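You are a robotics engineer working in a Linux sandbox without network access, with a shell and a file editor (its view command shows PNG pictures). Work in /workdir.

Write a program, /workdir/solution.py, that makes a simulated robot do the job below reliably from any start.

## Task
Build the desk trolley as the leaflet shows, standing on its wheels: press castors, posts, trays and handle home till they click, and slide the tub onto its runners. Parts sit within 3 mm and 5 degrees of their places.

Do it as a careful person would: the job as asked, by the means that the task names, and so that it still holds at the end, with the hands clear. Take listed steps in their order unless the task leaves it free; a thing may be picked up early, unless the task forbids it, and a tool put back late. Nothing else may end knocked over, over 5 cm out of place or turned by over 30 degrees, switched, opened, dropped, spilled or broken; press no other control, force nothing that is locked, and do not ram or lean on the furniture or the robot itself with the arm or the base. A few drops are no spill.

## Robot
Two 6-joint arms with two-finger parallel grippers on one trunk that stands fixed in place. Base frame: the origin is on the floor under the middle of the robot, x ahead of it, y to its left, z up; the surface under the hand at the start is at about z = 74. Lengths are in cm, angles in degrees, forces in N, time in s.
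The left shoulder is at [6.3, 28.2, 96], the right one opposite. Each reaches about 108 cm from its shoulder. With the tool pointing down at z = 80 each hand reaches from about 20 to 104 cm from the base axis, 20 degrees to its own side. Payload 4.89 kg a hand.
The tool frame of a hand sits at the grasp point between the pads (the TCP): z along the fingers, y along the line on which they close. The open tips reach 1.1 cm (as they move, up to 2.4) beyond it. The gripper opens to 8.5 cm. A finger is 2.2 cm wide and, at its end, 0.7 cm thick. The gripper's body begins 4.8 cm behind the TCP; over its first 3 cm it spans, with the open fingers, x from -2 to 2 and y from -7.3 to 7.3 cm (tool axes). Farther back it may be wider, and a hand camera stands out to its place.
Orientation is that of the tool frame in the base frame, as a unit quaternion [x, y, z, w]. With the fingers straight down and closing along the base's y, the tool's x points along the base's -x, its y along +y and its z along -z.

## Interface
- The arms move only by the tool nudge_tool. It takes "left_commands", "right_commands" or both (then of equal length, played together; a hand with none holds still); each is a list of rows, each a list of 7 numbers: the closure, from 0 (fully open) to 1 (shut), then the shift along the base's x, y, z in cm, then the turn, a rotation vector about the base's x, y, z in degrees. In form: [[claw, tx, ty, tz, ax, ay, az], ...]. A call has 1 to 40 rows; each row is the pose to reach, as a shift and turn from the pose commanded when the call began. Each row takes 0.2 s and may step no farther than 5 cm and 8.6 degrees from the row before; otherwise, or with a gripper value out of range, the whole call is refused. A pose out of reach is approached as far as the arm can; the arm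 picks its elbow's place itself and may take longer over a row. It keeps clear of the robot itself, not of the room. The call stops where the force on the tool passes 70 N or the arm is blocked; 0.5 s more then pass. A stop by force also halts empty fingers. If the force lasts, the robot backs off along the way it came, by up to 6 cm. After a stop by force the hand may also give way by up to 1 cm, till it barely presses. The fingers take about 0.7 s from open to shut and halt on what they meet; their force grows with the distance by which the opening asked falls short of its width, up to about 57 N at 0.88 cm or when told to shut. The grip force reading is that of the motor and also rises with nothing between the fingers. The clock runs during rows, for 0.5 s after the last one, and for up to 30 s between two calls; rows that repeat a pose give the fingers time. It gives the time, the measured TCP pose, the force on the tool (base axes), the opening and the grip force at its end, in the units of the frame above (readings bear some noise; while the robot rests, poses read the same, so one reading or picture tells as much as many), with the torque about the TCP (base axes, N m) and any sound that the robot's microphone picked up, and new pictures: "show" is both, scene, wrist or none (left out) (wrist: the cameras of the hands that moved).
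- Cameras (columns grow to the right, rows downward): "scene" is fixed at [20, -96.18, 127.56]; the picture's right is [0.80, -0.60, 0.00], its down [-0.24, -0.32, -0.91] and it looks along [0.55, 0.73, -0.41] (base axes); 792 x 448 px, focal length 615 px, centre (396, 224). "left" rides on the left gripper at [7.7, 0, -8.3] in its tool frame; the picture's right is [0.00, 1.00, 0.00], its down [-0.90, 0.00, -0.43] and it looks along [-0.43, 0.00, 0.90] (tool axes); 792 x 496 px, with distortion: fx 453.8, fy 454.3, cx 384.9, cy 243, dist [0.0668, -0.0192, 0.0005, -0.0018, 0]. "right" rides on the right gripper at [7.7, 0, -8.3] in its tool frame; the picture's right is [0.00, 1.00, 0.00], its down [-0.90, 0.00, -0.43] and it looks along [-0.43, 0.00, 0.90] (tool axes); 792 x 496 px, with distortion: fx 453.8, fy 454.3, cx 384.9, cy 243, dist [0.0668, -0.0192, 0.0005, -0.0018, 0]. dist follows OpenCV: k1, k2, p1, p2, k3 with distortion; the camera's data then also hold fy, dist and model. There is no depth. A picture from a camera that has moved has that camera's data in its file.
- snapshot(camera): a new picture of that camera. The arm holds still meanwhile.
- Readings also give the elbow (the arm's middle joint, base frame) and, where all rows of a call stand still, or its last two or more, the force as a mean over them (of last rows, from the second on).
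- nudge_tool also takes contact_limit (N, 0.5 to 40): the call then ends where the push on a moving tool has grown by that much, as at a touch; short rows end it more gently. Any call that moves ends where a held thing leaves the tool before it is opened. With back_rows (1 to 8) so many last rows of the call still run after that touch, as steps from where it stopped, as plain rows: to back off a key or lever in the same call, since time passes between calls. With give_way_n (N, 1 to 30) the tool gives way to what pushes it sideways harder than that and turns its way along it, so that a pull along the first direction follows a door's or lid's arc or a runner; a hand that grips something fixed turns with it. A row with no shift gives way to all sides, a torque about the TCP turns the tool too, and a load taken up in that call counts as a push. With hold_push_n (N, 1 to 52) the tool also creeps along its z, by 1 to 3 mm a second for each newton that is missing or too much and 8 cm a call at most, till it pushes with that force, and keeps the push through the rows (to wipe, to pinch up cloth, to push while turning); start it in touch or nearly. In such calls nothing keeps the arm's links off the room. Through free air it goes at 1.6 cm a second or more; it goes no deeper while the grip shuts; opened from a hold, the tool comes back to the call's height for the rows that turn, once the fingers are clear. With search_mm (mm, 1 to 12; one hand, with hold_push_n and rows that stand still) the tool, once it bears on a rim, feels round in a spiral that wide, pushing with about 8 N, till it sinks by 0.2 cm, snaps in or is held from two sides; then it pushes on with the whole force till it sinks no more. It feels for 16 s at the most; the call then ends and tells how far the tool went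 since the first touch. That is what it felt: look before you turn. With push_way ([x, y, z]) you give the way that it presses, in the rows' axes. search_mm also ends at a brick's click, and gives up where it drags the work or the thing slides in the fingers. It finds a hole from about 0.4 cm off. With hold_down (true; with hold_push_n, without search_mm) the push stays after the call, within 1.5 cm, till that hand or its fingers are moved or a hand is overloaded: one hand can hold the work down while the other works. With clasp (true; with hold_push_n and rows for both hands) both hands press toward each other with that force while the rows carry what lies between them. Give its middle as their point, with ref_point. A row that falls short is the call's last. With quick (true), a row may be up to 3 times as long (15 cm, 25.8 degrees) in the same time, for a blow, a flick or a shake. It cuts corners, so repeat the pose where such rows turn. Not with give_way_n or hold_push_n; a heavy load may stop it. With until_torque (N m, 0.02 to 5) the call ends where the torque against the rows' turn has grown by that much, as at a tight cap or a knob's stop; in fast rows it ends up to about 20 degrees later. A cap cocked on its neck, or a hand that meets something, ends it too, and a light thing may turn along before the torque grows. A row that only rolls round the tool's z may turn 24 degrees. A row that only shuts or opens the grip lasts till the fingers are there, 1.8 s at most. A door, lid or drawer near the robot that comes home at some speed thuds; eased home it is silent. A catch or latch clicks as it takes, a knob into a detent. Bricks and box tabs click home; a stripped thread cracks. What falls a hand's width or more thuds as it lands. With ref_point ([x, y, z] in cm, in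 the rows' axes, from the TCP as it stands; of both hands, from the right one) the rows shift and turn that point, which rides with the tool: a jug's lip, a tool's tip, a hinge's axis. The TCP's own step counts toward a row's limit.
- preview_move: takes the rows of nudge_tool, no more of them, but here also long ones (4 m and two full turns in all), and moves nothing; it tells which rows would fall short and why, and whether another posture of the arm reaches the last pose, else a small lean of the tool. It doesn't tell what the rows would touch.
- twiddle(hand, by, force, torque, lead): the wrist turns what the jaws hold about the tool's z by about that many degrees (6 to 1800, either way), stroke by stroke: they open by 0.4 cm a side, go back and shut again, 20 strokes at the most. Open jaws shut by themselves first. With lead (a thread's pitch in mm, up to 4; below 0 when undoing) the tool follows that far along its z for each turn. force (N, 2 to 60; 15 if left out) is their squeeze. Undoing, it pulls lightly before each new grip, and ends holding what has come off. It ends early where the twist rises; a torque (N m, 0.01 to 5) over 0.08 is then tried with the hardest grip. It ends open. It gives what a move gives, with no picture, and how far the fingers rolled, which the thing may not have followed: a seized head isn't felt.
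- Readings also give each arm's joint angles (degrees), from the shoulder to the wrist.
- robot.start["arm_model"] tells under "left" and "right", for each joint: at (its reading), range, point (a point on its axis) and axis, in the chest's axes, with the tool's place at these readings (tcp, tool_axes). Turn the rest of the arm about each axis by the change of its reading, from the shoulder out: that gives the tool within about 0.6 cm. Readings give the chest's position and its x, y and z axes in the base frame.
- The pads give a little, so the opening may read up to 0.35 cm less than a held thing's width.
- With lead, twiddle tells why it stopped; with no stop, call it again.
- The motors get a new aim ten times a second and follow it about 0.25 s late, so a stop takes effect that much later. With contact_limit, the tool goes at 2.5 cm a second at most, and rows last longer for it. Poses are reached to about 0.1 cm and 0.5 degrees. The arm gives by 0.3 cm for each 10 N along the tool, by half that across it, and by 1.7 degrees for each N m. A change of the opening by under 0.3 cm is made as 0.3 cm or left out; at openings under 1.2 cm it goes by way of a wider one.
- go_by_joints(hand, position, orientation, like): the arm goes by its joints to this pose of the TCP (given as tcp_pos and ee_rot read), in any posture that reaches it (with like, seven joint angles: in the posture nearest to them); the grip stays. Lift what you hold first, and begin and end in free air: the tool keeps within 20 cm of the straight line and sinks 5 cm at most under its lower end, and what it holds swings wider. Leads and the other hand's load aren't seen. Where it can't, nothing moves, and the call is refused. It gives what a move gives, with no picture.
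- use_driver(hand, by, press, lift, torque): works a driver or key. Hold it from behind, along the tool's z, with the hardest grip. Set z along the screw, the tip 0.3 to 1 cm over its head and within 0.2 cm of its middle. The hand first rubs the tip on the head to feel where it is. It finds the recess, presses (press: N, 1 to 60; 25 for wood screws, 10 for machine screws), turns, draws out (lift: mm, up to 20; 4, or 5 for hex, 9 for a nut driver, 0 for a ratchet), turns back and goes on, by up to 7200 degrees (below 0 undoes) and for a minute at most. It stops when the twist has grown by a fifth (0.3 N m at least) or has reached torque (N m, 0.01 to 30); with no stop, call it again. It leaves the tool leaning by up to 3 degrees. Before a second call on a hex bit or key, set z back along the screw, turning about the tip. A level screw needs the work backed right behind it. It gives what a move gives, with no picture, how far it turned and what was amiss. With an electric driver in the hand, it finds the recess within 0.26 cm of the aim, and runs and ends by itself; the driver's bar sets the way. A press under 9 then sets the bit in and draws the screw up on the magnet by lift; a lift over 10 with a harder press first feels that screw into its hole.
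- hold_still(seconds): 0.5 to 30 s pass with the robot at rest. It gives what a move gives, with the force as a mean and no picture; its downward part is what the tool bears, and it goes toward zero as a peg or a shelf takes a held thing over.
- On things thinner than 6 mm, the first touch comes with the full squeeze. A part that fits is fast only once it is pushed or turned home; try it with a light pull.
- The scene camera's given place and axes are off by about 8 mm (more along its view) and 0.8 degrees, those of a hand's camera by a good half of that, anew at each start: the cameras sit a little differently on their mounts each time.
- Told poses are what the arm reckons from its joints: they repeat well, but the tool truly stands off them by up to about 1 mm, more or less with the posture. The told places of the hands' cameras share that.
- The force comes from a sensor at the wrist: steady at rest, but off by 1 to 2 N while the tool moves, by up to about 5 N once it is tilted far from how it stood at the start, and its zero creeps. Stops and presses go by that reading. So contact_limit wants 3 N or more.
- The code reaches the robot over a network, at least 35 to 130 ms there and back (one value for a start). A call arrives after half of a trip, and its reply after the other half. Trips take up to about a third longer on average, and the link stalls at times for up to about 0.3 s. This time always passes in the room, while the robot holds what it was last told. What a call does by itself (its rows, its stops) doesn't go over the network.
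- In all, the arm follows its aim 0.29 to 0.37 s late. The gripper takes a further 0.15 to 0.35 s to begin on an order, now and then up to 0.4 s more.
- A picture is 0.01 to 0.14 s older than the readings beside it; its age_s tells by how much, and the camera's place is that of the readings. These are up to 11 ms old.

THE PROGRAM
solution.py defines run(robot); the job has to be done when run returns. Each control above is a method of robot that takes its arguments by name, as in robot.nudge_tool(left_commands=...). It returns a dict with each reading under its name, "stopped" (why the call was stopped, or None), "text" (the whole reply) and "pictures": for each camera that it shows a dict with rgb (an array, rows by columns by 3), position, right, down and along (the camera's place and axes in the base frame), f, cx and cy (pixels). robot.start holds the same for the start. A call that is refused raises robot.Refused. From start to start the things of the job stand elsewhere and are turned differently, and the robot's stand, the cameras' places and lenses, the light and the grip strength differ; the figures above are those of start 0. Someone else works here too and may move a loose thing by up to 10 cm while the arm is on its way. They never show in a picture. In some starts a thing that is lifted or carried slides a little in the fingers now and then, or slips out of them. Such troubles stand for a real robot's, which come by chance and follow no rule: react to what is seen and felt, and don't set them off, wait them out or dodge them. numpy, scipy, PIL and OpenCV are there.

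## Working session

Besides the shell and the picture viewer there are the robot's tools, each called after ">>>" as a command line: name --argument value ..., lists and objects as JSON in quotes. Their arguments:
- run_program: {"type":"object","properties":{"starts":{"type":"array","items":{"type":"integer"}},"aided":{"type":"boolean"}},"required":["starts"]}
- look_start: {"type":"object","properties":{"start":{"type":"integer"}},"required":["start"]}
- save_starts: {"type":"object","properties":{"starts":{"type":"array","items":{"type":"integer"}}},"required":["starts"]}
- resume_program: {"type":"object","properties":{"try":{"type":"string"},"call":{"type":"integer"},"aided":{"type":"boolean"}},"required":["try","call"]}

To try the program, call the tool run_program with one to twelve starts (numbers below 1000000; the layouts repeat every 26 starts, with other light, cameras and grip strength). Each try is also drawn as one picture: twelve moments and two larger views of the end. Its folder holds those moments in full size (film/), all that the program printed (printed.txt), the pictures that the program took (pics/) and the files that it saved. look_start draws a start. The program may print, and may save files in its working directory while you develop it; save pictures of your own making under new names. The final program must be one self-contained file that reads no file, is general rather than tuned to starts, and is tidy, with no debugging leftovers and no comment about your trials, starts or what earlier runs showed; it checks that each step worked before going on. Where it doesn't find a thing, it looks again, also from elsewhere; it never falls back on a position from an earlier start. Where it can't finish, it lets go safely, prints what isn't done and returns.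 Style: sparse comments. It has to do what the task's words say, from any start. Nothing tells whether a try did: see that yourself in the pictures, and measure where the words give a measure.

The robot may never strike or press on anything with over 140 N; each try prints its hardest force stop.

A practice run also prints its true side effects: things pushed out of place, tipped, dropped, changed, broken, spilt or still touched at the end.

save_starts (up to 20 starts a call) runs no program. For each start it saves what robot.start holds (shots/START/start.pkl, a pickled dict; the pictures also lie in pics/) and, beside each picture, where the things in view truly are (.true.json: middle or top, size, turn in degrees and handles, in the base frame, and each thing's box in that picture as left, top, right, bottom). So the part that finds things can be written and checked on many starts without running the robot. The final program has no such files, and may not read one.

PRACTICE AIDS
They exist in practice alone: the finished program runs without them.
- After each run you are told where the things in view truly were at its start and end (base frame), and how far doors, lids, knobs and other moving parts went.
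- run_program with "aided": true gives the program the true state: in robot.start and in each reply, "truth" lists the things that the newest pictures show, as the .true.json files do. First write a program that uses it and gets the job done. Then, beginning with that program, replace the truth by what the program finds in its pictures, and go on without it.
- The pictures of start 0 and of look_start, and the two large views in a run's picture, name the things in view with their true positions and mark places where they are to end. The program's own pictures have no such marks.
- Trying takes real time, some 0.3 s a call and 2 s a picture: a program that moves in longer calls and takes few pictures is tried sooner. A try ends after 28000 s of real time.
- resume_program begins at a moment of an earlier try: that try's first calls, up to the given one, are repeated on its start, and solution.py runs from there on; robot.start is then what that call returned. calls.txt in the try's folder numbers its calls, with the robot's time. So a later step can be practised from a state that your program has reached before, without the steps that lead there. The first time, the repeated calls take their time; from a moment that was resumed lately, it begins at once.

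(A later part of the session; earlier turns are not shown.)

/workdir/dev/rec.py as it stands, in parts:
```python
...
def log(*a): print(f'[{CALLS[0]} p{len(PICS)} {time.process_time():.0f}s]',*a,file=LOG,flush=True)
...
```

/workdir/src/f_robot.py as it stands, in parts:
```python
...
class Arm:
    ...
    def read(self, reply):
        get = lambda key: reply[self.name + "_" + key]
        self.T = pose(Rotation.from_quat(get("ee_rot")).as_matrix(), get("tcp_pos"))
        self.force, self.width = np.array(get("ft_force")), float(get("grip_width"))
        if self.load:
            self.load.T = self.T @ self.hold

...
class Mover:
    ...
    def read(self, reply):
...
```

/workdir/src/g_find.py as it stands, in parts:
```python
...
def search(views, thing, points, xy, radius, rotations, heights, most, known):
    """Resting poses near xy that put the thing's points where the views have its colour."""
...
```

```bash
cd /workdir/runs; awk '/\[953 p209/,/\[1055 p235/' 068_start330/log.txt | cut -c1-210 | head -40; echo; awk '/\[6[0-9][0-9] p15[0-9]/,/\[699 p170/' 068_start314/log.txt | cut -c1-210 | head -24; echo; awk '/mount_tray/,/== step 11/' 068_start333/log.txt | cut -c1-210 | head -40
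```

```text
[953 p209 174s]    take_stock -> base(79.91 -11.12 79.09 y-83.8 t0.1) top(92.14 -49.58 75.08 y79.0 t0.1) tub(73.29 -49.85 74.06 y92.4 t0.0) handle(86.88 -36.96 76.54 y122.6 t134.0) post(73.69 21.58 76.93 y160.0
[953 p209 174s]      TRUE posts 8 [('base', [79.9, -11.3, 80.4], 96.0, 0), ('post', [77.0, 20.0, 76.0], -110.0, 103)]
[953 p209 174s] mount_post [9.2 5.7 0. ] 1
[960 p212 175s]    inspect -> post(73.70 21.58 76.81 y157.0 t102.6) pics [209, 210, 211] scores [0.87]
[967 p213 175s]    approach -> left post(73.71 21.58 76.85 y157.4 t103.0) G(w2.0 o3.4 c0.70) tool (77.21 20.46 77.79 y160.1 t168.1) pics [212] scores [0.86]
[969 p213 175s]    close -> 1.99
[970 p213 175s] put_aside left
[970 p213 177s] set_down left (81.44 27.57 75.01 y15.0 t90.0)
[972 p213 177s]    STOP row 12 (left hand): touch; the  [82.37, 24.34, 76.77] [1.9, 1.2, 1.8]
[972 p213 177s]    relax (82.37 24.34 76.77 y104.7 t160.1) [1.4 1.4 1.4] True
[983 p216 177s]    inspect -> post(81.38 27.59 75.02 y104.8 t90.1) pics [214, 215, 213] scores [0.84]
[990 p217 178s]    approach -> left post(81.39 27.55 74.98 y158.7 t90.1) G(w2.0 o3.6 c1.39) tool (83.56 19.20 76.91 y104.5 t147.9) pics [216] scores [0.81]
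[992 p217 178s]    close -> 1.99
[1000 p219 178s]    measure -> post(86.34 -19.45 95.02 y-21.9 t0.5) base(79.61 -11.42 79.23 y-83.8 t0.1) hold [6.49 0.06 5.96]  pics [217, 218] scores [0.65, 0.84]
[1007 p221 179s]    measure -> post(86.27 -19.90 94.02 y-23.6 t0.2) base(79.60 -11.43 79.19 y-83.9 t0.1) hold [6.54 0.07 5.96]  pics [219, 220] scores [0.61, 0.8]
[1011 p221 179s]    dip [-0.06  0.03  0.94] [ 0.2  0.5 10.5]
[1011 p221 179s]    insert -> [-0.06  0.03  0.94] [ 0.2  0.5 10.5] tool (84.82 -19.31 101.56 y156.5 t121.6)
[1018 p221 179s]    relax (84.96 -19.31 98.46 y156.1 t122.3) [1.1 0.4 0.7] False
[1021 p221 179s] poke post(86.27 -19.96 91.90 y-23.9 t0.1) [0.   0.   8.55] 
[1021 p221 179s] steady left  
[1024 p222 179s] !! approach the base is not where it was pics [221] scores [0.08]
[1028 p223 179s] !! approach the post is not where it was pics [222] scores [0.0]
[1028 p223 179s] recover
[1055 p235 186s]    take_stock -> base(74.89 -12.24 79.07 y-85.7 t0.0) top(92.15 -49.59 75.07 y79.0 t0.1) tub(73.30 -49.86 74.06 y92.4 t0.0) handle(86.88 -36.97 76.53 y122.4 t134.0) post(78.42 -17.98 90.62 y104

[615 p151 117s]    measure -> post(89.44 -12.58 84.93 y-118.7 t0.7) base(83.78 -21.80 79.04 y-90.0 t0.2) hold [2.48 0.   7.04]  pics [149, 150] scores [0.78, 0.75]
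[619 p151 117s]    dip [ 0.04 -0.09  0.23] [ 0.2 -0.1  0.2]
[619 p151 117s]    insert -> [ 0.04 -0.09  0.23] [ 0.2 -0.1  0.2] tool (89.49 -12.56 89.32 y118.6 t159.9)
[625 p151 117s]    heard: snap
[625 p151 117s]    relax (89.55 -12.36 89.05 y118.5 t159.7) [-0.7 -0.1 28.8] True
[628 p151 117s] == step 9 wall 1180
[628 p151 117s] mount_post [-9.2 -5.7  0. ] 0
[636 p154 118s]    inspect -> post(85.08 2.51 76.53 y-136.3 t87.9) pics [152, 153, 151] scores [0.63]
[643 p155 118s]    approach -> right post(85.00 2.50 76.42 y-136.1 t87.4) G(w2.0 o3.6 c1.39) tool (78.84 -3.39 78.69 y43.8 t150.6) pics [154] scores [0.78]
[645 p155 118s]    close -> 2.0
[654 p157 119s]    measure -> post(77.96 -12.79 85.07 y106.3 t0.8) base(83.76 -21.56 79.16 y-90.3 t0.3) hold [6.27 0.09 5.92]  pics [155, 156] scores [0.69, 0.83]
[658 p157 119s]    dip [-0.02 -0.02  0.33] [-1.3  0.4  1.2]
[658 p157 119s]    insert -> [-0.02 -0.02  0.33] [-1.3  0.4  1.2] tool (78.52 -14.11 90.51 y-75.3 t121.4)
[666 p157 119s]    relax (78.89 -14.10 89.53 y-73.2 t119.8) [-0.3  1.2 43.3] False
[668 p157 119s]    heard: thud
[669 p157 119s] poke post(78.09 -12.34 81.75 y104.7 t0.3) [0.   0.   8.55] 
[669 p157 119s] steady left  
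[669 p157 119s] !! steady the trolley can't be held pics [155, 156] scores [0.69, 0.83]
[673 p158 119s] !! approach the post is not where it was pics [157] scores [0.37]
[673 p158 119s] recover
[699 p170 126s]    take_stock -> base(84.95 -22.11 79.06 y-88.1 t0.1) shelf(93.08 21.54 74.00 y78.7 t0.0) top(95.20 -52.91 75.07 y89.9 t0.1) tub(73.95 -60.86 74.05 y110.6 t0.0) handle(80.20 -4.76 76.42 y115.1 t

[570 p113 74s] mount_tray shelf 1
[570 p113 75s]    inspect -> shelf(91.65 14.96 74.03 y88.3 t0.0) pics [111, 112] scores [0.71, 0.78]
[581 p114 75s]    approach -> right shelf(91.59 15.06 74.06 y88.2 t0.2) G(w0.6 o3.0 c0.90) tool (84.80 9.44 77.80 y88.2 t159.6) pics [113] scores [0.84]
[583 p114 75s]    close -> 0.65
[593 p117 77s]    measure -> shelf(83.82 -21.48 92.45 y89.7 t0.2) base(83.96 -21.72 79.10 y-90.7 t0.0) hold [4.18 6.47 5.61]  pics [114, 115, 116] scores [0.62, 0.79]
[598 p117 77s]    dip [ 0.02 -0.05  0.83] [-0.6  0.5  4.7]
[600 p117 77s]    dip [-0.04 -0.02  0.78] [-0.7  0.1  3.8]
[602 p117 77s]    dip [-0.05 -0.03  0.75] [-0.2  0.5  2.2]
[604 p117 77s]    dip [-0.05 -0.06  0.76] [-0.5  0.6  2. ]
[606 p117 77s]    dip [-0.05 -0.07  0.72] [-0.5  0.2  1.3]
[607 p117 77s]    insert -> [ 0.02 -0.12  0.36] [-0.9  0.3  4.7] tool (77.41 -27.66 93.31 y89.9 t158.2)
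[607 p117 77s]    relax (77.41 -27.66 93.31 y89.9 t158.2) [-0.9  0.3  4.7] False
[614 p119 78s]    lay_in -> (0.07 0.16 0.57 y0.9 t3.0) pics [117, 118] scores [0.65, 0.79]
[614 p119 78s] poke shelf(83.99 -21.78 89.82 y89.3 t3.0) [0.   0.   0.55]
[621 p120 78s]    approach -> right shelf(84.03 -21.71 89.79 y89.2 t2.9) G(w0.0 o0.0 c0.00) tool (83.99 -21.82 93.37 y-90.7 t177.5) pics [119] scores [0.88]
[633 p120 78s]    relax (84.26 -21.79 92.49 y-90.7 t176.4) [-1.4 -0.4 56.8] False
[635 p120 78s] !! poke the shelf didn't click home pics [119] scores [0.88]
[635 p120 78s] recover
[663 p132 82s]    take_stock -> base(84.50 -21.80 79.19 y-91.8 t0.0) shelf(84.37 -21.68 89.76 y89.0 t3.0) top(101.45 -51.26 75.18 y-63.7 t0.1) tub(78.66 -57.22 74.10 y91.7 t0.1) handle(85.74 29.05 75.31 y97.7 t
[663 p132 82s]      TRUE posts 8 [('base', [84.5, -21.8, 80.4], 88.0, 0)]
[663 p132 82s] mount_tray shelf 1
[663 p132 82s] poke shelf(84.37 -21.68 89.76 y89.0 t3.0) [0.   0.   0.55]
[670 p133 82s]    approach -> right shelf(84.37 -21.64 89.79 y89.0 t3.0) G(w0.0 o0.0 c0.00) tool (84.33 -21.80 93.40 y-91.0 t176.6) pics [132] scores [0.87]
[679 p133 82s]    heard: snap
[679 p133 82s]    relax (84.45 -21.78 92.02 y-91.0 t176.9) [-1.3 -0.6 34.9] True
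[681 p133 82s] == step 11 wall 1214
```

```bash
cd /workdir/runs; python3 - <<'E'
import re,glob,collections
rows=[]
for f in sorted(glob.glob('05[5-9]*/log.txt')+glob.glob('06[08]*/log.txt')):
    L=open(f).read().split('\n'); cur=None
    for i,l in enumerate(L):
        if re.search(r'\] mount_|hang_tub|turn_over',l): cur='post' if 'mount_post' in l else None
        m=re.search(r'insert -> \[(.*?)\] \[(.*?)\] tool .* t([\d.]+)\)',l)
        if m and cur:
            d=list(map(float,m[1].split())); F=list(map(float,m[2].split())); nxt=' '.join(L[i+1:i+4])
            r=re.search(r'relax .*?\[(.*?)\] (True|False)',nxt)
            rows.append((f[:12],d[2],F[2],float(m[3]),r and r[2],r and float(r[1].split()[2])))
print(len(rows))
for name,sel in (('lean<45',[r for r in rows if r[3]>135]),('lean>45',[r for r in rows if r[3]<=135])):
    print(name,len(sel),collections.Counter((min(int(r[1]/0.2),5),r[4]) for r in sel).most_common())
    print('  ',[r for r in sel if r[1]>0.6 or (r[4]=='False' and r[5]>12)][:30])
E
```

```text
361
lean<45 331 [((1, 'True'), 150), ((3, 'True'), 86), ((2, 'True'), 35), ((4, 'True'), 23), ((1, 'False'), 21), ((3, 'False'), 7), ((4, 'False'), 5), ((2, 'False'), 4)]
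   [('057_start130', 0.67, 6.6, 160.8, 'True', 13.0), ('057_start130', 0.77, 7.7, 159.8, 'True', 18.5), ('057_start137', 0.62, 6.9, 159.3, 'True', 18.5), ('057_start137', 0.64, 6.8, 160.1, 'True', 19.7), ('057_start137', 0.61, 5.7, 158.9, 'True', 13.2), ('057_start137', 0.63, 5.6, 160.7, 'True', 13.0), ('057_start142', 0.74, 7.2, 158.8, 'True', 21.3), ('057_start142', 0.61, 6.0, 159.7, 'True', 14.1), ('057_start142', 0.61, 5.1, 161.1, 'True', 17.1), ('057_start143', 0.61, 5.5, 161.0, 'True', 13.0), ('057_start143', 0.8, 9.1, 160.5, 'True', 24.2), ('057_start146', 0.76, 8.8, 159.0, 'True', 17.8), ('057_start146', 0.62, 5.3, 159.0, 'True', 18.7), ('057_start146', 0.83, 8.9, 161.5, 'True', 21.8), ('057_start146', 0.66, 6.5, 161.4, 'True', 18.2), ('057_start147', 0.62, 6.9, 159.6, 'True', 17.7), ('057_start147', 0.84, 9.5, 160.0, 'True', 23.1), ('057_start147', 0.76, 9.0, 160.4, 'True', 24.1), ('057_start147', 0.75, 8.2, 160.0, 'True', 19.5), ('057_start148', 0.76, 7.1, 159.3, 'True', 21.4), ('057_start148', 0.62, 6.1, 159.5, 'True', 19.6), ('057_start148', 0.64, 4.8, 160.7, 'True', 11.9), ('057_start150', 0.8, 8.6, 160.3, 'True', 18.2), ('057_start150', 0.79, 8.7, 160.6, 'True', 24.3), ('057_start150', 0.64, 6.6, 159.2, 'True', 23.5), ('057_start152', 0.61, 5.6, 161.8, 'True', 14.3), ('057_start152', 0.64, 5.3, 160.1, 'True', 13.2), ('057_start154', 0.8, 8.9, 161.3, 'True', 22.4), ('057_start154', 0.77, 8.9, 160.7, 'True', 23.7), ('057_start154', 0.77, 8.3, 160.6, 'True', 22.3)]
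lean>45 30 [((1, 'True'), 9), ((3, 'True'), 7), ((2, 'True'), 5), ((1, 'False'), 3), ((3, 'False'), 2), ((5, 'False'), 1), ((4, 'True'), 1), ((4, 'False'), 1), ((2, 'False'), 1)]
   [('060_start286', 0.63, 6.4, 122.0, 'False', 6.4), ('060_start298', 0.78, 8.3, 121.1, 'True', 24.4), ('060_start304', 0.74, 9.0, 122.2, 'False', 9.0), ('068_start312', 0.74, 9.1, 121.8, 'True', 20.1), ('068_start314', 0.33, 1.2, 121.4, 'False', 43.3), ('068_start314', 0.67, 7.5, 121.1, 'True', 19.6), ('068_start314', 0.75, 7.6, 120.4, 'True', 24.9), ('068_start323', 0.69, 7.2, 129.8, 'True', 23.3), ('068_start324', 1.01, 12.4, 121.9, 'False', 53.3), ('068_start325', 0.78, 10.0, 121.3, 'True', 28.5), ('068_start330', 0.81, 9.3, 121.9, 'True', 24.8), ('068_start330', 0.94, 10.5, 121.6, 'False', 0.7), ('068_start337', 0.69, 6.6, 130.1, 'True', 12.2)]
```

```bash
cd /workdir; ls; wc -l src/*; cat dev/b.sh; ls runs | tail -20; df -h . | tail -1
```

```text
dev
pics
runs
shots
solution.py
src
start0
tmp
   119 src/a_geom.py
   146 src/b_shape.py
    90 src/c_kin.py
   291 src/d_vision.py
   155 src/e_parts.py
   298 src/f_robot.py
   402 src/g_find.py
   266 src/h_look.py
   333 src/i_grasp.py
   580 src/j_job.py
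  2680 total
#!/bin/bash
# dev build: all of src plus the given extra files
cd /workdir; python3 - "$@" <<'PY'
import sys,glob
parts=[open(f).read().strip('\n') for f in sorted(glob.glob('src/[a-z]_*.py'))+sys.argv[1:]]
open('solution.py','w').write('\n\n\n'.join(parts)+'\n')
PY
python3 -m py_compile solution.py && rm -rf __pycache__
060_start311
061_start297
062_start297
063_start297
064_start297
065_start297
066_start297
067_start297
068_start312
068_start314
068_start315
068_start317
068_start323
068_start324
068_start325
068_start328
068_start330
068_start333
068_start335
068_start337
/dev/vda        252G  5.0G   77G   7% /
```

```bash
cd /workdir; cat src/j*
```

```text
# ---------------------------------------------------------------- the job

HARDEST = 52
DEPTH = 1.1
TOP = pose(None, 2 * TIER * Z)
HANDLE_SEAT = shifted(TOP, (CORNERS[0, 0], 0, RIM))
TUB_HOME = shifted(TOP, -(TUB_HANGS + TUB_RIM) * Z)
BAR_GRASPS = bar_grasps((0, 15, -15, 30, -30, 45, -45), (0, 20, -20, 35, -35), (0, 1.5, -1.5), (1.0, 1.7))
END_GRASPS = wall_grasps((WALL / 2 - WALL_X, 0, 2 * TIER + 1.4), X)


def holding_grasps(side):
    """For the hand that steadies the trolley: by a long wall of its top, by its end or by its handle."""
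    walls = [grasp for x in (0, 2.5, -2.5, 5, -5)
             for grasp in wall_grasps((x, side[1] * (WALL_Y - WALL / 2), 2 * TIER + 1.4), Y, abs(x) / 25)]
    bar = [Grasp(HANDLE_SEAT @ grasp.T, grasp.width, grasp.opening, grasp.cost + 0.6) for grasp in BAR_GRASPS]
    return walls + END_GRASPS + bar


def grasps_away_from(seat):
    """By the walls of the tray that has this seat at a corner."""
    return [Grasp(shifted(grasp.T, (seat[2, 3] - RIM) * Z), WALL, grasp.opening, grasp.cost)
            for grasp in GRASPS["shelf"] if math.dist(grasp.T[:2, 3], seat[:2, 3]) > 12]


def both_ways(seat):
    return [(0.0, seat @ flat(0, 0, 0, yaw)) for yaw in (0, 180)]


class Builder(Handler):
    """Puts the trolley together. A seat is a part's pose in the trolley's axes, once it is home."""

    def __init__(self, robot):
        super().__init__(robot)
        self.tub, self.tub_off = None, 0.0
        self.unloaded = np.zeros(3)

    def goals(self, seats):
        return [(cost, self.trolley.T @ seat) for cost, seat in seats]

    def fetch(self, name, seats, grasps=None, avoid=()):
        """Takes up a loose part so that it can go into one of the seats; gives the arm and that seat."""
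        if not self.parts(name):
            raise Trouble(f"no {name} is in view")
        plan_for = lambda thing, *skip: self.choose(thing, grasps or GRASPS[name], self.goals(seats), None, avoid, skip)
        effort = lambda thing: (plan_for(thing) or Plan(100 - bool(self.any_grasp(thing)))).cost
        strays = [thing for thing in self.parts(name) if name == "post" and not racked(thing) and not self.whim]
        thing = min(strays or self.parts(name), key=lambda thing: effort(thing) + math.dist(thing.middle, self.trolley.middle) / 40)
        for _ in range(6):
            self.inspect(thing)
            plan = plan_for(thing)
            if plan:
                self.pick(plan.arm, thing, plan.grasp)
                if plan.grasp.swings:
                    plan.arm.hold, plan.arm.swing = inv(plan.hold), -19.0
                return plan.arm, seats[plan.goal][1]
            plan = self.any_grasp(thing)
            if not plan:
                self.make_room(thing)
                continue
            self.pick(plan.arm, thing, plan.grasp)
            if name == "handle":
                if not self.choose(thing, grasps, self.goals(seats), [self.other(plan.arm)], held=True):
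                    plan = self.hand_over(plan.arm, GRASPS[name])
                plan = self.hand_over(plan.arm, grasps, self.goals(seats))
                return plan.arm, seats[plan.goal][1]
            self.put_aside(plan.arm, serves=lambda T: getattr(plan_for(new_part(name, T), thing), "cost", np.inf) < 4)
        raise Trouble(f"the {name} can't be gripped as it has to be")

    def any_grasp(self, thing, skip=(), extra=()):
        """A grasp with which the thing can also be put down again."""
        apron = Thing("apron", Shape().box((self.table.edge - 8, -99, TABLE - 1), (self.table.edge, 99, TABLE), 0), np.eye(4))
        return self.choose(thing, GRASPS[thing.name], extra=[apron, *extra], skip=skip)

    def make_room(self, thing):
        """Moves the thing, or a neighbour that keeps the fingers from it."""
        if thing.name == "post" and abs(thing.T[2, 2]) < 0.18 and self.coax(thing):
            return
        gap = lambda other, T: room_for(other, [T], [thing], 9)[0]
        near = [other for other in self.parts() + [self.trolley] * (not self.upright) if other is not thing]
        near = sorted(near, key=lambda other: gap(other, other.T))[:3]
        zone = Thing("zone", Shape().box(thing.bounds[0] - 1.5, thing.bounds[1] + 1.5), thing.T)
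        for skip in [[other] for other in near] + [near[:2], near]:
            freed = lambda *moved: getattr(self.any_grasp(thing, skip, moved), "cost", np.inf) < 3
            for other in skip if freed() else ():
                if other is self.trolley:
                    return self.drag(self.way_off(thing))
                if self.any_grasp(other):
                    return self.clear_away(other, zone, lambda T: freed(new_part(other.name, T)))
        now = gap(self.trolley, self.trolley.T)
        if not (self.upright and thing.middle[2] < TABLE + 4 and self.move_trolley(lambda T: gap(self.trolley, T) > now + 2.5)):
            raise Trouble(f"the {thing.name} can't be gripped where it lies")

    def coax(self, post):
        """Slides or rolls a lying post toward where it can be gripped; tells whether it found a way."""
        along = unit(post.T[:3, 2] * (1, 1, 0))
        rolls, slides = ([(far, k * way) for far in fars for k in (1, -1)]
                         for fars, way in (((1.5, 3), np.cross(Z, along)), ((2, 4, 6, 9), along)))
        for far, way in rolls + slides:
            path = straight(post.T, shifted(post.T, far * way), 0.5)
            moved = new_part("post", path[-1])
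            free = room_for(post, [shifted(T, 0.3 * Z) for T in path[1:]], self.things[1:]).min() > -0.25
            if free and moved.middle[0] > self.table.edge + 3 and self.any_grasp(moved, [post]):
                rolling = abs(way @ along) < 0.5
                if self.rub(post, rubs(post, way), straight(post.T, shifted(post.T, 1.8 * way), 0.3) if rolling else path):
                    post.T = shifted(post.T, -0.9 * way * rolling)
                    return True
        return False

    def clear_away(self, part, zone, serves=None):
        self.inspect(part)
        plan = self.any_grasp(part)
        if not plan:
            raise Trouble(f"the {part.name} is in the way")
        self.pick(plan.arm, part, plan.grasp)
        self.put_aside(plan.arm, [zone], serves)

    def tool_for(self, arm, seat):
        return self.trolley.T @ seat @ inv(arm.hold)

    def bring(self, arm, seat, offset, spots=(0.3 * Z,)):
        """Holds the load off its seat by offset, with the load and the trolley measured there."""
        self.travel(arm, shifted(self.tool_for(arm, seat), offset + 1.2 * unit(offset)))
        for _ in range(3):
            before = self.tool_for(arm, seat)
            self.measure(arm, (self.trolley.T @ seat)[:3, 3] + spots, 1 if arm.load.name in ("castor", "post") else 2)
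            far, bent = apart(before, self.tool_for(arm, seat))
            if far > 2.5 or bent > 12:
                self.travel(arm, shifted(self.tool_for(arm, seat), offset + 1.2 * unit(offset)))
            elif not self.settle(arm, shifted(self.tool_for(arm, seat), offset), 5):
                break
            elif far < 0.5 and bent < 3:
                return
        raise Trouble(f"the {arm.load.name} didn't come to its place")

    def insert(self, arm, seat):
        """Lowers the load into its seat as far as it goes freely; gives the tool's pose for when it is home."""
        for _ in range(4):
            self.bring(arm, seat, (DEPTH + 1.0) * Z)
            self.make_way(arm, [shifted(self.tool_for(arm, seat), -2 * Z)])
            self.unloaded, self.snapped = arm.force, False
            if (self.thread if arm.grasp.swings else self.probe)(arm, seat):
                return self.tool_for(arm, seat)
            self.shift(arm, 1.5 * Z)
            wedged = (arm.force - self.unloaded)[2] < -1.4
            if wedged:
                self.slide(arm, shifted(self.tool_for(arm, seat), 0.15 * Z), 0.3, 12)
                return self.tool_for(arm, seat)
        raise Trouble(f"the {arm.load.name} doesn't go into its place")

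    def thread(self, arm, seat):
        """Sets the tip of a hanging castor in its hole, then brings the stem upright."""
        goal, home = self.tool_for(arm, seat), self.trolley.T @ seat
        tip = apply(home @ about_axle(arm.swing), -STEM * Z) - apply(home, -STEM * Z)
        self.settle(arm, shifted(goal, (DEPTH + 0.4) * Z - tip))
        for by in ((DEPTH - 0.2) * Z - tip, (DEPTH - 0.4) * Z, 0.15 * Z):
            if not self.slide(arm, shifted(goal, by), 0.3, 5):
                break
        return arm.T[2, 3] - goal[2, 3] < 0.5

    def probe(self, arm, seat):
        """Dips the load into its seat; where it meets the rim, again a little aside. Wide parts tilt, so they get less push."""
        goal, first = self.tool_for(arm, seat), self.random.uniform(0, 360)
        low, entered, step = (0.3, 1.02, 0.14) if arm.load.name == "post" else (0.65, 0.9, 0.09)
        for aside in [0 * X] + [turn(Z, first + 60 * k) @ (step * X) for k in range(6)]:
            over, dipped = (shifted(goal, aside + height * Z) for height in (DEPTH + 0.45, low))
            up = shifted(arm.aim, max(over[2, 3] - arm.aim[2, 3], 0) * Z)
            self.follow(arm, [up, up, over, over, *straight(over, dipped, 0.2), dipped], contact_limit=20)
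            if arm.T[2, 3] - goal[2, 3] < entered:
                if arm.load.name == "post":
                    return True
                self.slide(arm, shifted(goal, aside + 0.15 * Z), 0.2, 8)
                if arm.T[2, 3] - goal[2, 3] < 0.36:
                    return True
        return False

    def press(self, arm, floor, way=-Z):
        """Pushes on step by step till a click is heard, but not below floor; tells whether it was."""
        for _ in range(14):
            if self.snapped or (arm.force - self.unloaded)[2] > HARDEST or arm.T[2, 3] < floor:
                break
            self.shift(arm, 0.35 * way)
        self.relax(arm)
        return self.snapped

    def poke(self, thing, point, holds=None):
        """Presses a point of a seated part with the shut fingertips; with holds, the other hand steadies the trolley."""
        plan = self.choose(thing, touches(point, 0.0))
        if not plan:
            raise Trouble(f"the {thing.name} can't be reached to press it")
        arm, place = plan.arm, inv(self.trolley.T) @ thing.T
        if holds:
            avoid = [part for by in (0, 6) for part in arm.things(backed(thing.T @ plan.grasp.T, by), 0.0)]
            with contextlib.suppress(Trouble):
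                self.steady(self.other(arm), holds, avoid)
            thing.T = self.trolley.T @ place
        self.approach(arm, thing, plan.grasp, [0.2, 0.2, 0.05, 0.1, 0.1, 1])
        self.unloaded, self.snapped = arm.force, False
        done = self.press(arm, arm.T[2, 3] - 1.6)
        self.shift(arm, 6 * Z)
        if self.other(arm).grasp:
            self.let_go(self.other(arm))
        if not done:
            raise Trouble(f"the {thing.name} didn't click home")

    def attach(self, thing, seat):
        shape = Shape().add(self.trolley.shape, np.zeros(3))
        if thing.name == "castor":
            shape.add(SWIVEL, seat[:3, 3] - SWIVEL.rods[0][1])
            self.wheel_seats.append(seat)
        else:
            shape.add(thing.shape, seat[:3, 3])
        if thing.name == "top":
            self.trolley.T = self.trolley.T @ pose(seat[:3, :3])
        self.trolley.reshape(shape)
        self.things.remove(thing)
        self.wanted[thing.name] -= 1

    def seated(self, name, seats):
        """The part that lies loose in one of the seats, and that seat."""
        marks = {"handle": CORNERS[:2] * Y, "post": [0 * Z, 4 * Z]}.get(name, CORNERS)
        for thing, (_, seat) in itertools.product(self.parts(name), seats):
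            if np.linalg.norm(apply(thing.T, marks) - apply(self.trolley.T @ seat, marks), axis=1).max() < 1.15:
                return thing, seat

    def lay_in(self, name, seats, grasps=None):
        """Lays a part into one of the seats, and looks whether it lies there."""
        arm, seat = self.fetch(name, seats, grasps)
        thing = arm.load
        self.insert(arm, seat)
        self.relax(arm)
        self.let_go(arm)
        P = apply(thing.T, thing.core[::1 + len(thing.core) // 12])
        views = [self.watch(self.other(arm), P, thing)]
        views.append(self.watch(arm, P, thing, [views[0].eye]))
        self.trolley.T = self.levelled(self.trolley.T)
        fits = register(views, [thing.fit([0.3, 0.3, 0.3, 4, 4, 2]), self.trolley.fit(STANDING)])
        thing.T, self.trolley.T = (fit.T for fit in fits)
        if min(fit.score for fit in fits) < TRUSTED or not self.seated(name, seats):
            raise Trouble(f"the {name} doesn't lie in its seat")
        return thing, seat

    def mount_castor(self, corner):
        outward = heading(np.sign(corner))
        seats = [(abs(by) / 60, flat(*corner[:2], -STUB, outward + by) @ UPSIDE_DOWN) for by in range(-165, 181, 15)]
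        arm, seat = self.fetch("castor", seats)
        for _ in range(3):
            goal = self.insert(arm, seat)
            if self.press(arm, goal[2, 3] - 0.35):
                castor = arm.load
                self.let_go(arm)
                return self.attach(castor, seat)
            self.shift(arm, 3 * Z)
        raise Trouble("the castor didn't click home")

    def mount_post(self, corner, tier):
        """A trolley that has rolled may have a wheel turned inward, and tips under the push unless it is held."""
        seats = [(0.0, flat(*corner[:2], tier * TIER + RIM, spin)) for spin in range(0, 360, 15)]
        post, seat = self.seated("post", seats) or (None, None)
        done = False
        if not post:
            arm, seat = self.fetch("post", seats, POST_GRASPS)
            post, goal = arm.load, self.insert(arm, seat)
            done = self.press(arm, np.inf if self.rolled else goal[2, 3] - 0.5)
            self.let_go(arm)
            post.T = self.trolley.T @ seat
        if not done:
            self.poke(post, POST * Z, grasps_away_from(seat))
        self.attach(post, seat)

    def mount_tray(self, name, tier):
        seats = both_ways(pose(None, tier * TIER * Z))
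        if name == "top":
            seats = [(2.0 * ((self.trolley.T @ seat)[1, 0] > 0), seat) for _, seat in seats]
        tray, seat = self.seated(name, seats) or self.lay_in(name, seats)
        self.poke(tray, FLOOR * Z)
        self.attach(tray, seat)

    def steady(self, arm, grasps, avoid):
        """Takes hold of the trolley's top, clear of what the other arm is going to do; follows how that shifts it."""
        plan = self.choose(self.trolley, grasps, arms=[arm], extra=avoid)
        if not plan:
            raise Trouble("the trolley can't be held")
        seen = lambda: adjust([self.look(arm)], [self.trolley.fit(LYING)], FINE, others=bodies(self.things, self.trolley)).T
        measured = self.trolley.T
        self.approach(arm, self.trolley, plan.grasp, STANDING)
        self.trolley.T = before = seen()
        self.close(arm, self.trolley, plan.grasp)
        self.trolley.T = seen() @ inv(before) @ (measured if apart(measured, before)[0] < 0.6 else before)

    def mount_handle(self):
        seats = [(0.0, HANDLE_SEAT)]
        handle, seat = self.seated("handle", seats) or self.lay_in("handle", seats, BAR_GRASPS)
        outward = self.trolley.T[:3, 0]
        arm = self.left if outward[1] > 0 else self.right
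        for inward in (0.4, 0.25, 0.55):
            plan = self.choose(handle, bar_grasps((0, 15), (10, 0, -10, 25), (0,), (1.0,)), arms=[arm])
            if not plan:
                break
            if not self.other(arm).grasp:
                self.steady(self.other(arm), END_GRASPS, arm.things(handle.T @ plan.grasp.T, 3.4))
            self.seize(arm, handle, plan.grasp, [0.3, 0.3, 0.1, 2, 2, 1])
            self.unloaded, self.snapped = arm.force, False
            start = arm.aim
            done = self.press(arm, arm.T[2, 3] - 1.0, -Z - inward * outward)
            self.slide(arm, start)
            self.let_go(arm)
            if done:
                self.let_go(self.other(arm))
                return self.attach(handle, seat)
        raise Trouble("the handle didn't click home")

    def enter(self, arm, seat, out):
        """Slides the tub's flange into the runners, one corner ahead for more play; tells whether they bear it."""
        goal, axes = self.tool_for(arm, seat), self.trolley.T[:3, :3]
        square = shifted(goal, 7.2 * axes @ out)
        skew = swung(square, turn(Z, -5 * out[1]), apply(self.trolley.T, 6.6 * X + 6.2 * out))
        stops = [shifted(T, axes @ (x * X - depth * out)) for T, x, depth in
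                 ((skew, -0.25, -1.1), (skew, -0.25, 0.55), (skew, 0.2, 0.55), (square, 0.2, 0.6), (square, 0, 1.2))]
        self.settle(arm, stops[0], 5)
        if not (all(self.slide(arm, T, 0.25, 4) for T in stops[1:]) and self.slide(arm, goal, 0.8, 8)):
            return False
        self.pause()
        self.unloaded = arm.force
        for _ in range(5):
            self.shift(arm, -0.2 * Z)
            self.pause()
            if (arm.force - self.unloaded)[2] > 1.2:
                return self.slide(arm, shifted(goal, -0.3 * Z))
        self.slide(arm, goal)
        return False

    def hang_tub(self):
        """Slides the tub onto its runners as far as the fingers can hold it."""
        out = Y * -np.sign(self.trolley.T[0, 1])
        away = lambda by: by * self.trolley.T[:3, :3] @ out
        plan = self.choose(self.trolley, holding_grasps(-out), arms=[self.left])
        avoid = [Thing(thing.name, thing.shape, shifted(thing.T, away(by) - 3 * Y)) for by in (0, -10)
                 for thing in (self.left.things(self.trolley.T @ plan.grasp.T, 3.0) if plan else ())]
        arm, seat = self.fetch("tub", both_ways(shifted(TUB_HOME, 5.2 * out + 0.25 * Z)), avoid=avoid)
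        tub, holder = arm.load, self.other(arm)
        grip = arm.T[:3, 3] + 1.2 * arm.T[:3, 2]
        arm.hold = inv(arm.T) @ swung(tub.T, turn(np.cross(Z, tub.middle - grip), TUB_SAG), grip)
        for _ in range(2):  # held by its thin rim, the tub sags slowly till it comes to rest
            self.pause(24)
        mouth = [x * self.trolley.T[:3, 0] + away(2) + z * Z for x in (-9, 9) for z in (-5, 5)]
        for _ in range(4):
            self.bring(arm, seat, away(9.0), mouth)
            self.steady(holder, holding_grasps(-out), arm.things(self.tool_for(arm, seat), 3.0) + arm.things())
            if self.enter(arm, seat, out):
                break
            self.shift(arm, away(9.5 - (arm.T - self.tool_for(arm, seat))[:3, 3] @ away(1)), 1.0)
            self.let_go(holder)
        else:
            raise Trouble("the tub doesn't go onto its runners")
        arm.grasp = Grasp(arm.grasp.T, WALL, 1.8)
        self.let_go(arm)
        self.tub, self.tub_off = tub, 5.2 * out[1]
        tub.name, self.wanted["tub"] = "hanging tub", 0

    def locate_tub(self, arm):
        """Finds how far the tub hangs from the middle of its runners."""
        tub, views = self.tub, []
        tub.T = self.trolley.T @ shifted(TUB_HOME, self.tub_off * Y)
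        front = -5.9 * np.sign(tub.T[0, 1])
        P, ahead = apply(tub.T, [(x, front, z) for x in (-5.9, 5.9) for z in (0.5, 3.3)]), apply(tub.T, 6 * front * Y)
        for _ in range(2):
            views.append(self.watch(arm, P, tub, [ahead] + [view.eye for view in views], (64, 75, 84), (24, 30, 36)))
        self.trolley.T = refit(views, self.trolley.fit(STANDING), [tub.body]).T
        tub.T = self.trolley.T @ shifted(TUB_HOME, self.tub_off * Y)
        sliding = Fit(tub_shape(0.1), tub.T, [0.03, 0.5, 0.03, 0.1, 0.1, 0.2], axes=tub.T[:3, :3])
        fits = register(views, [sliding, self.trolley.fit(STANDING)], pinned=0)
        if min(fit.score for fit in fits) < TRUSTED:
            raise Trouble("the tub doesn't hang on its runners")
        tub.T, self.trolley.T = (fit.T for fit in fits)
        self.tub_off = (inv(self.trolley.T) @ tub.T)[1, 3]

    def push_tub(self):
        """Pushes the tub to the middle of its runners with the fingertips, while the other hand holds the trolley."""
        free = [arm for arm in self.arms if not arm.grasp]
        arm = min(free, key=lambda arm: math.dist(arm.T[:3, 3], self.tub.middle))
        for _ in range(5):
            self.locate_tub(arm)
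            if abs(self.tub_off) < 0.26:
                self.tub = None
                return
            way = -np.sign(self.tub_off) * Y
            along = self.trolley.T[:3, :3] @ way
            for tool in nudges(way):
                end = self.trolley.T @ shifted(TUB_HOME, -0.05 * way) @ tool
                start = shifted(end, -(abs(self.tub_off) + 2.5) * along)
                if self.clearance(arm, straight(start, end, 1.0), self.around(arm, [self.tub]), 4.5).min() > 0.2:
                    break
            else:
                raise Trouble("the tub can't be reached to push it")
            if not self.other(arm).grasp:
                self.steady(self.other(arm), holding_grasps(way), arm.things(start, 4.5) + arm.things(end, 4.5))
            self.spread(arm, 4.5)
            self.travel(arm, start)
            self.settle(arm, start)
            self.slide(arm, end, 0.4, 8)
            self.pause()
            self.tub_off = -way[1] * min((end - arm.T)[:3, 3] @ along + 0.05, abs(self.tub_off))
            self.tub.T = self.trolley.T @ shifted(TUB_HOME, self.tub_off * Y)
            self.shift(arm, -4 * along, 2.0)
        raise Trouble("the tub is not in the middle of its runners")

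    def sites(self, depths):
        """Places for the trolley to stand on, so far from the table's edge; the first depth is the best."""
        y = self.trolley.T[1, 3]
        sites = [(abs(dx - depths[0]) / 5 + abs(dy) / 20 + abs(yaw) / 25, flat(self.table.edge + dx, y + dy, TABLE + WHEELS_HIGH, end + yaw))
                 for dx in depths for dy in (0, -3, 3, -6, 6, -10, 10) for yaw in (0, 10, -10, 20, -20) for end in (90, -90)]
        room = room_for(self.trolley, [T for _, T in sites], self.things[1:], 4)
        return [(cost + (4 - gap) / 3, T) for (cost, T), gap in zip(sites, room) if gap > 0.8]

    def way_off(self, thing):
        """A short free way for the base that takes it off the thing."""
        start, others, ways = self.trolley.T, self.things[1:], []
        least = min(room_for(self.trolley, [start], others)[0], 0.5) - 0.05
        for far, way in itertools.product((2, 3.5, 5, 7), range(0, 360, 15)):
            path = straight(start, shifted(start, turn(Z, way) @ (far * X)), 1.0)
            if path[-1][0, 3] > self.table.edge + 10 and room_for(self.trolley, path, others, 1).min() > least:
                gaps = [room_for(self.trolley, path[-1:], things, 4)[0] for things in ([thing], self.parts())]
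                ways.append((gaps[0] + gaps[1] / 2 - far / 10, path))
        if not ways:
            raise Trouble("the base is hemmed in")
        return max(ways, key=lambda way: way[0])[1]

    def way_to_edge(self, things):
        """The freest way for the base to where a long side overhangs the table's edge."""
        start, ways = self.trolley.T, []
        square = turn(Z, -wrap(heading(start[:3, 0]) - 90, 180)) @ start[:3, :3]
        for dy, first in itertools.product((0, 1, -1, 2, -2, 4, -4, 6, -6, 9, -9), (0, 0.5, 1)):
            end = pose(square, (self.table.edge + WALL_Y - 3.5, start[1, 3] + dy, start[2, 3]))
            via = pose(square, start[:3, 3] + first * dy * Y)
            path = [T for a, b in ((start, via), (via, end)) for T in straight(a, b, 1.0)]
            ways.append((min(room_for(self.trolley, path[1:], things).min(), 1.5) - abs(dy) / 40, path))
        return max(ways, key=lambda way: way[0])

    def rub(self, thing, grasps, path):
        """Draws a thing along the path under the fingertips; gives the arm, if one can reach it."""
        plan = self.choose(thing, grasps, [(0.0, path[-1])])
        if not plan:
            return None
        arm = plan.arm
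        self.approach(arm, thing, plan.grasp, STANDING)
        self.unloaded = arm.force
        for _ in range(8):
            if (arm.force - self.unloaded)[2] < 7:
                self.shift(arm, -0.25 * Z if (arm.force - self.unloaded)[2] > 2 else -0.4 * Z)
        hold = inv(thing.T) @ arm.aim
        self.follow(arm, [shifted(T, (thing.T - T)[2, 3] * Z) @ hold for T in path + path[-1:]])
        thing.T = arm.aim @ inv(hold)
        self.shift(arm, 2 * Z)
        self.slide(arm, backed(arm.aim, 5))
        return arm

    def drag(self, path):
        """Moves the upturned base."""
        arm = self.rub(self.trolley, touches(np.zeros(3), 6.0, Z), path)
        if not arm:
            raise Trouble("the base can't be reached to move it")
        self.locate_trolley(arm)

    def drag_to_edge(self):
        """Clears the base's way, and what the trolley is going to stand in front of, and drags it."""
        path = self.way_to_edge(self.holders + self.parts("shelf", "top", "tub"))[1]
        y = path[-1][1, 3]
        lane = Thing("lane", Shape().box((self.table.edge, y - 13, TABLE), (self.table.edge + 60, y + 13, TABLE + 9)), np.eye(4))
        for part in self.parts():
            if room_for(self.trolley, path, [part]).min() < 0.8 or lane.distance(part.middle[None])[0] < 0:
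                self.clear_away(part, lane)
        self.drag(self.way_to_edge(self.things[1:])[1])

    def carry_base(self, grasps, sites):
        plan = sites and self.choose(self.trolley, grasps, sites)
        if plan:
            self.pick(plan.arm, self.trolley, plan.grasp)
            inland = shifted(plan.arm.aim, (9, 0, 5))
            if not self.upright and self.route(plan.arm, inland, self.around(plan.arm))[0]:
                self.travel(plan.arm, inland)
            self.set_down(plan.arm, sites[plan.goal][1])
            self.locate_trolley(plan.arm)
        return plan

    def move_trolley(self, serves=None):
        """Lifts the trolley by its highest tray to a good site, or to the best one that serves."""
        sites = [(cost, T) for cost, T in self.sites((19, 17, 21, 15.5, 23) if serves else (19, 17, 21))
                 if apart(T, self.trolley.T)[1] < 100 and (not serves or serves(T))]
        return self.carry_base([Grasp(self.deck @ grasp.T, WALL, grasp.opening, grasp.cost) for grasp in GRASPS["shelf"]], sites)

    def mind_trolley(self):
        """Brings the trolley back if it stands too near the table's edge, too far from it, or askew."""
        depth, askew = self.trolley.T[0, 3] - self.table.edge, wrap(heading(self.trolley.T[:3, 0]) - 90, 180)
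        if self.upright and not (15 < depth < 24 and abs(askew) < 30):
            self.move_trolley()

    def turn_over(self):
        """Stands the base on its wheels, well back from the table's edge."""
        for _ in range(4):
            if not self.upright and not self.carry_base(GRASPS["base"], self.sites((13, 12, 11))):
                self.drag_to_edge()
        if not self.upright:
            raise Trouble("the base can't be turned over")
        self.mind_trolley()

    def recover(self):
        """Frees the hands, and looks at everything afresh."""
        for arm in self.arms:
            if arm.grasp and not arm.load:
                self.let_go(arm)
        for arm in self.arms:
            if arm.load:
                views, corners = [], apply(self.trolley.T, CORNERS)
                with contextlib.suppress(Trouble):
                    for _ in range(3):
                        views.append(self.watch(self.other(arm), corners, self.trolley, [view.eye for view in views],
                                                (20, 35, 50), (42, 48)))
                    self.find_trolley(views)
                self.put_aside(arm)
        if self.calibrated:
            self.take_stock(self.sweep())
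            if not any(room_for(part, [part.T], [self.trolley])[0] < 0 for part in self.parts("hanging tub", *KIT)):
                self.mind_trolley()

    def persist(self, step, *args):
        for tries in range(7):
            self.whim = max(tries - 1, 0)
            try:
                if tries:
                    self.recover()
                return step(*args)
            except Trouble as trouble:
                print(trouble)
        raise Trouble("giving up")

    def far_first(self):
        return sorted(CORNERS, key=lambda corner: -math.dist(apply(self.trolley.T, corner), self.left.shoulder))

    def build(self):
        self.persist(self.calibrate)
        for corner in self.far_first():
            self.persist(self.mount_castor, corner)
        self.persist(self.turn_over)
        for tier, tray in enumerate(("shelf", "top")):
            for corner in self.far_first():
                self.persist(self.mount_post, corner, tier)
            self.persist(self.mount_tray, tray, tier + 1)
        self.persist(self.mount_handle)
        self.persist(self.hang_tub)
        self.persist(self.push_tub)

    def withdraw(self):
        """Lets go of everything, and takes the hands away."""
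        for arm in sorted(self.arms, key=lambda arm: arm.load is None):
            try:
                if arm.load:
                    self.put_aside(arm)
            except Trouble:
                self.slide(arm, shifted(arm.aim, (TABLE - arm.load.corners()[:, 2].min()) * Z), 0.5, 5)
            if arm.grasp:
                self.let_go(arm)
        for arm in self.arms:
            with contextlib.suppress(Trouble):
                self.park(arm)

    def undone(self):
        return [f"{count} x {name}" for name, count in self.wanted.items() if count] + ["pushing the tub in"] * bool(self.tub)


def run(robot):
    builder = Builder(robot)
    try:
        builder.build()
    except Trouble:
        print("Not done:", ", ".join(builder.undone()))
    else:
        print("The trolley is built.")
    with contextlib.suppress(Trouble):
        builder.withdraw()
```

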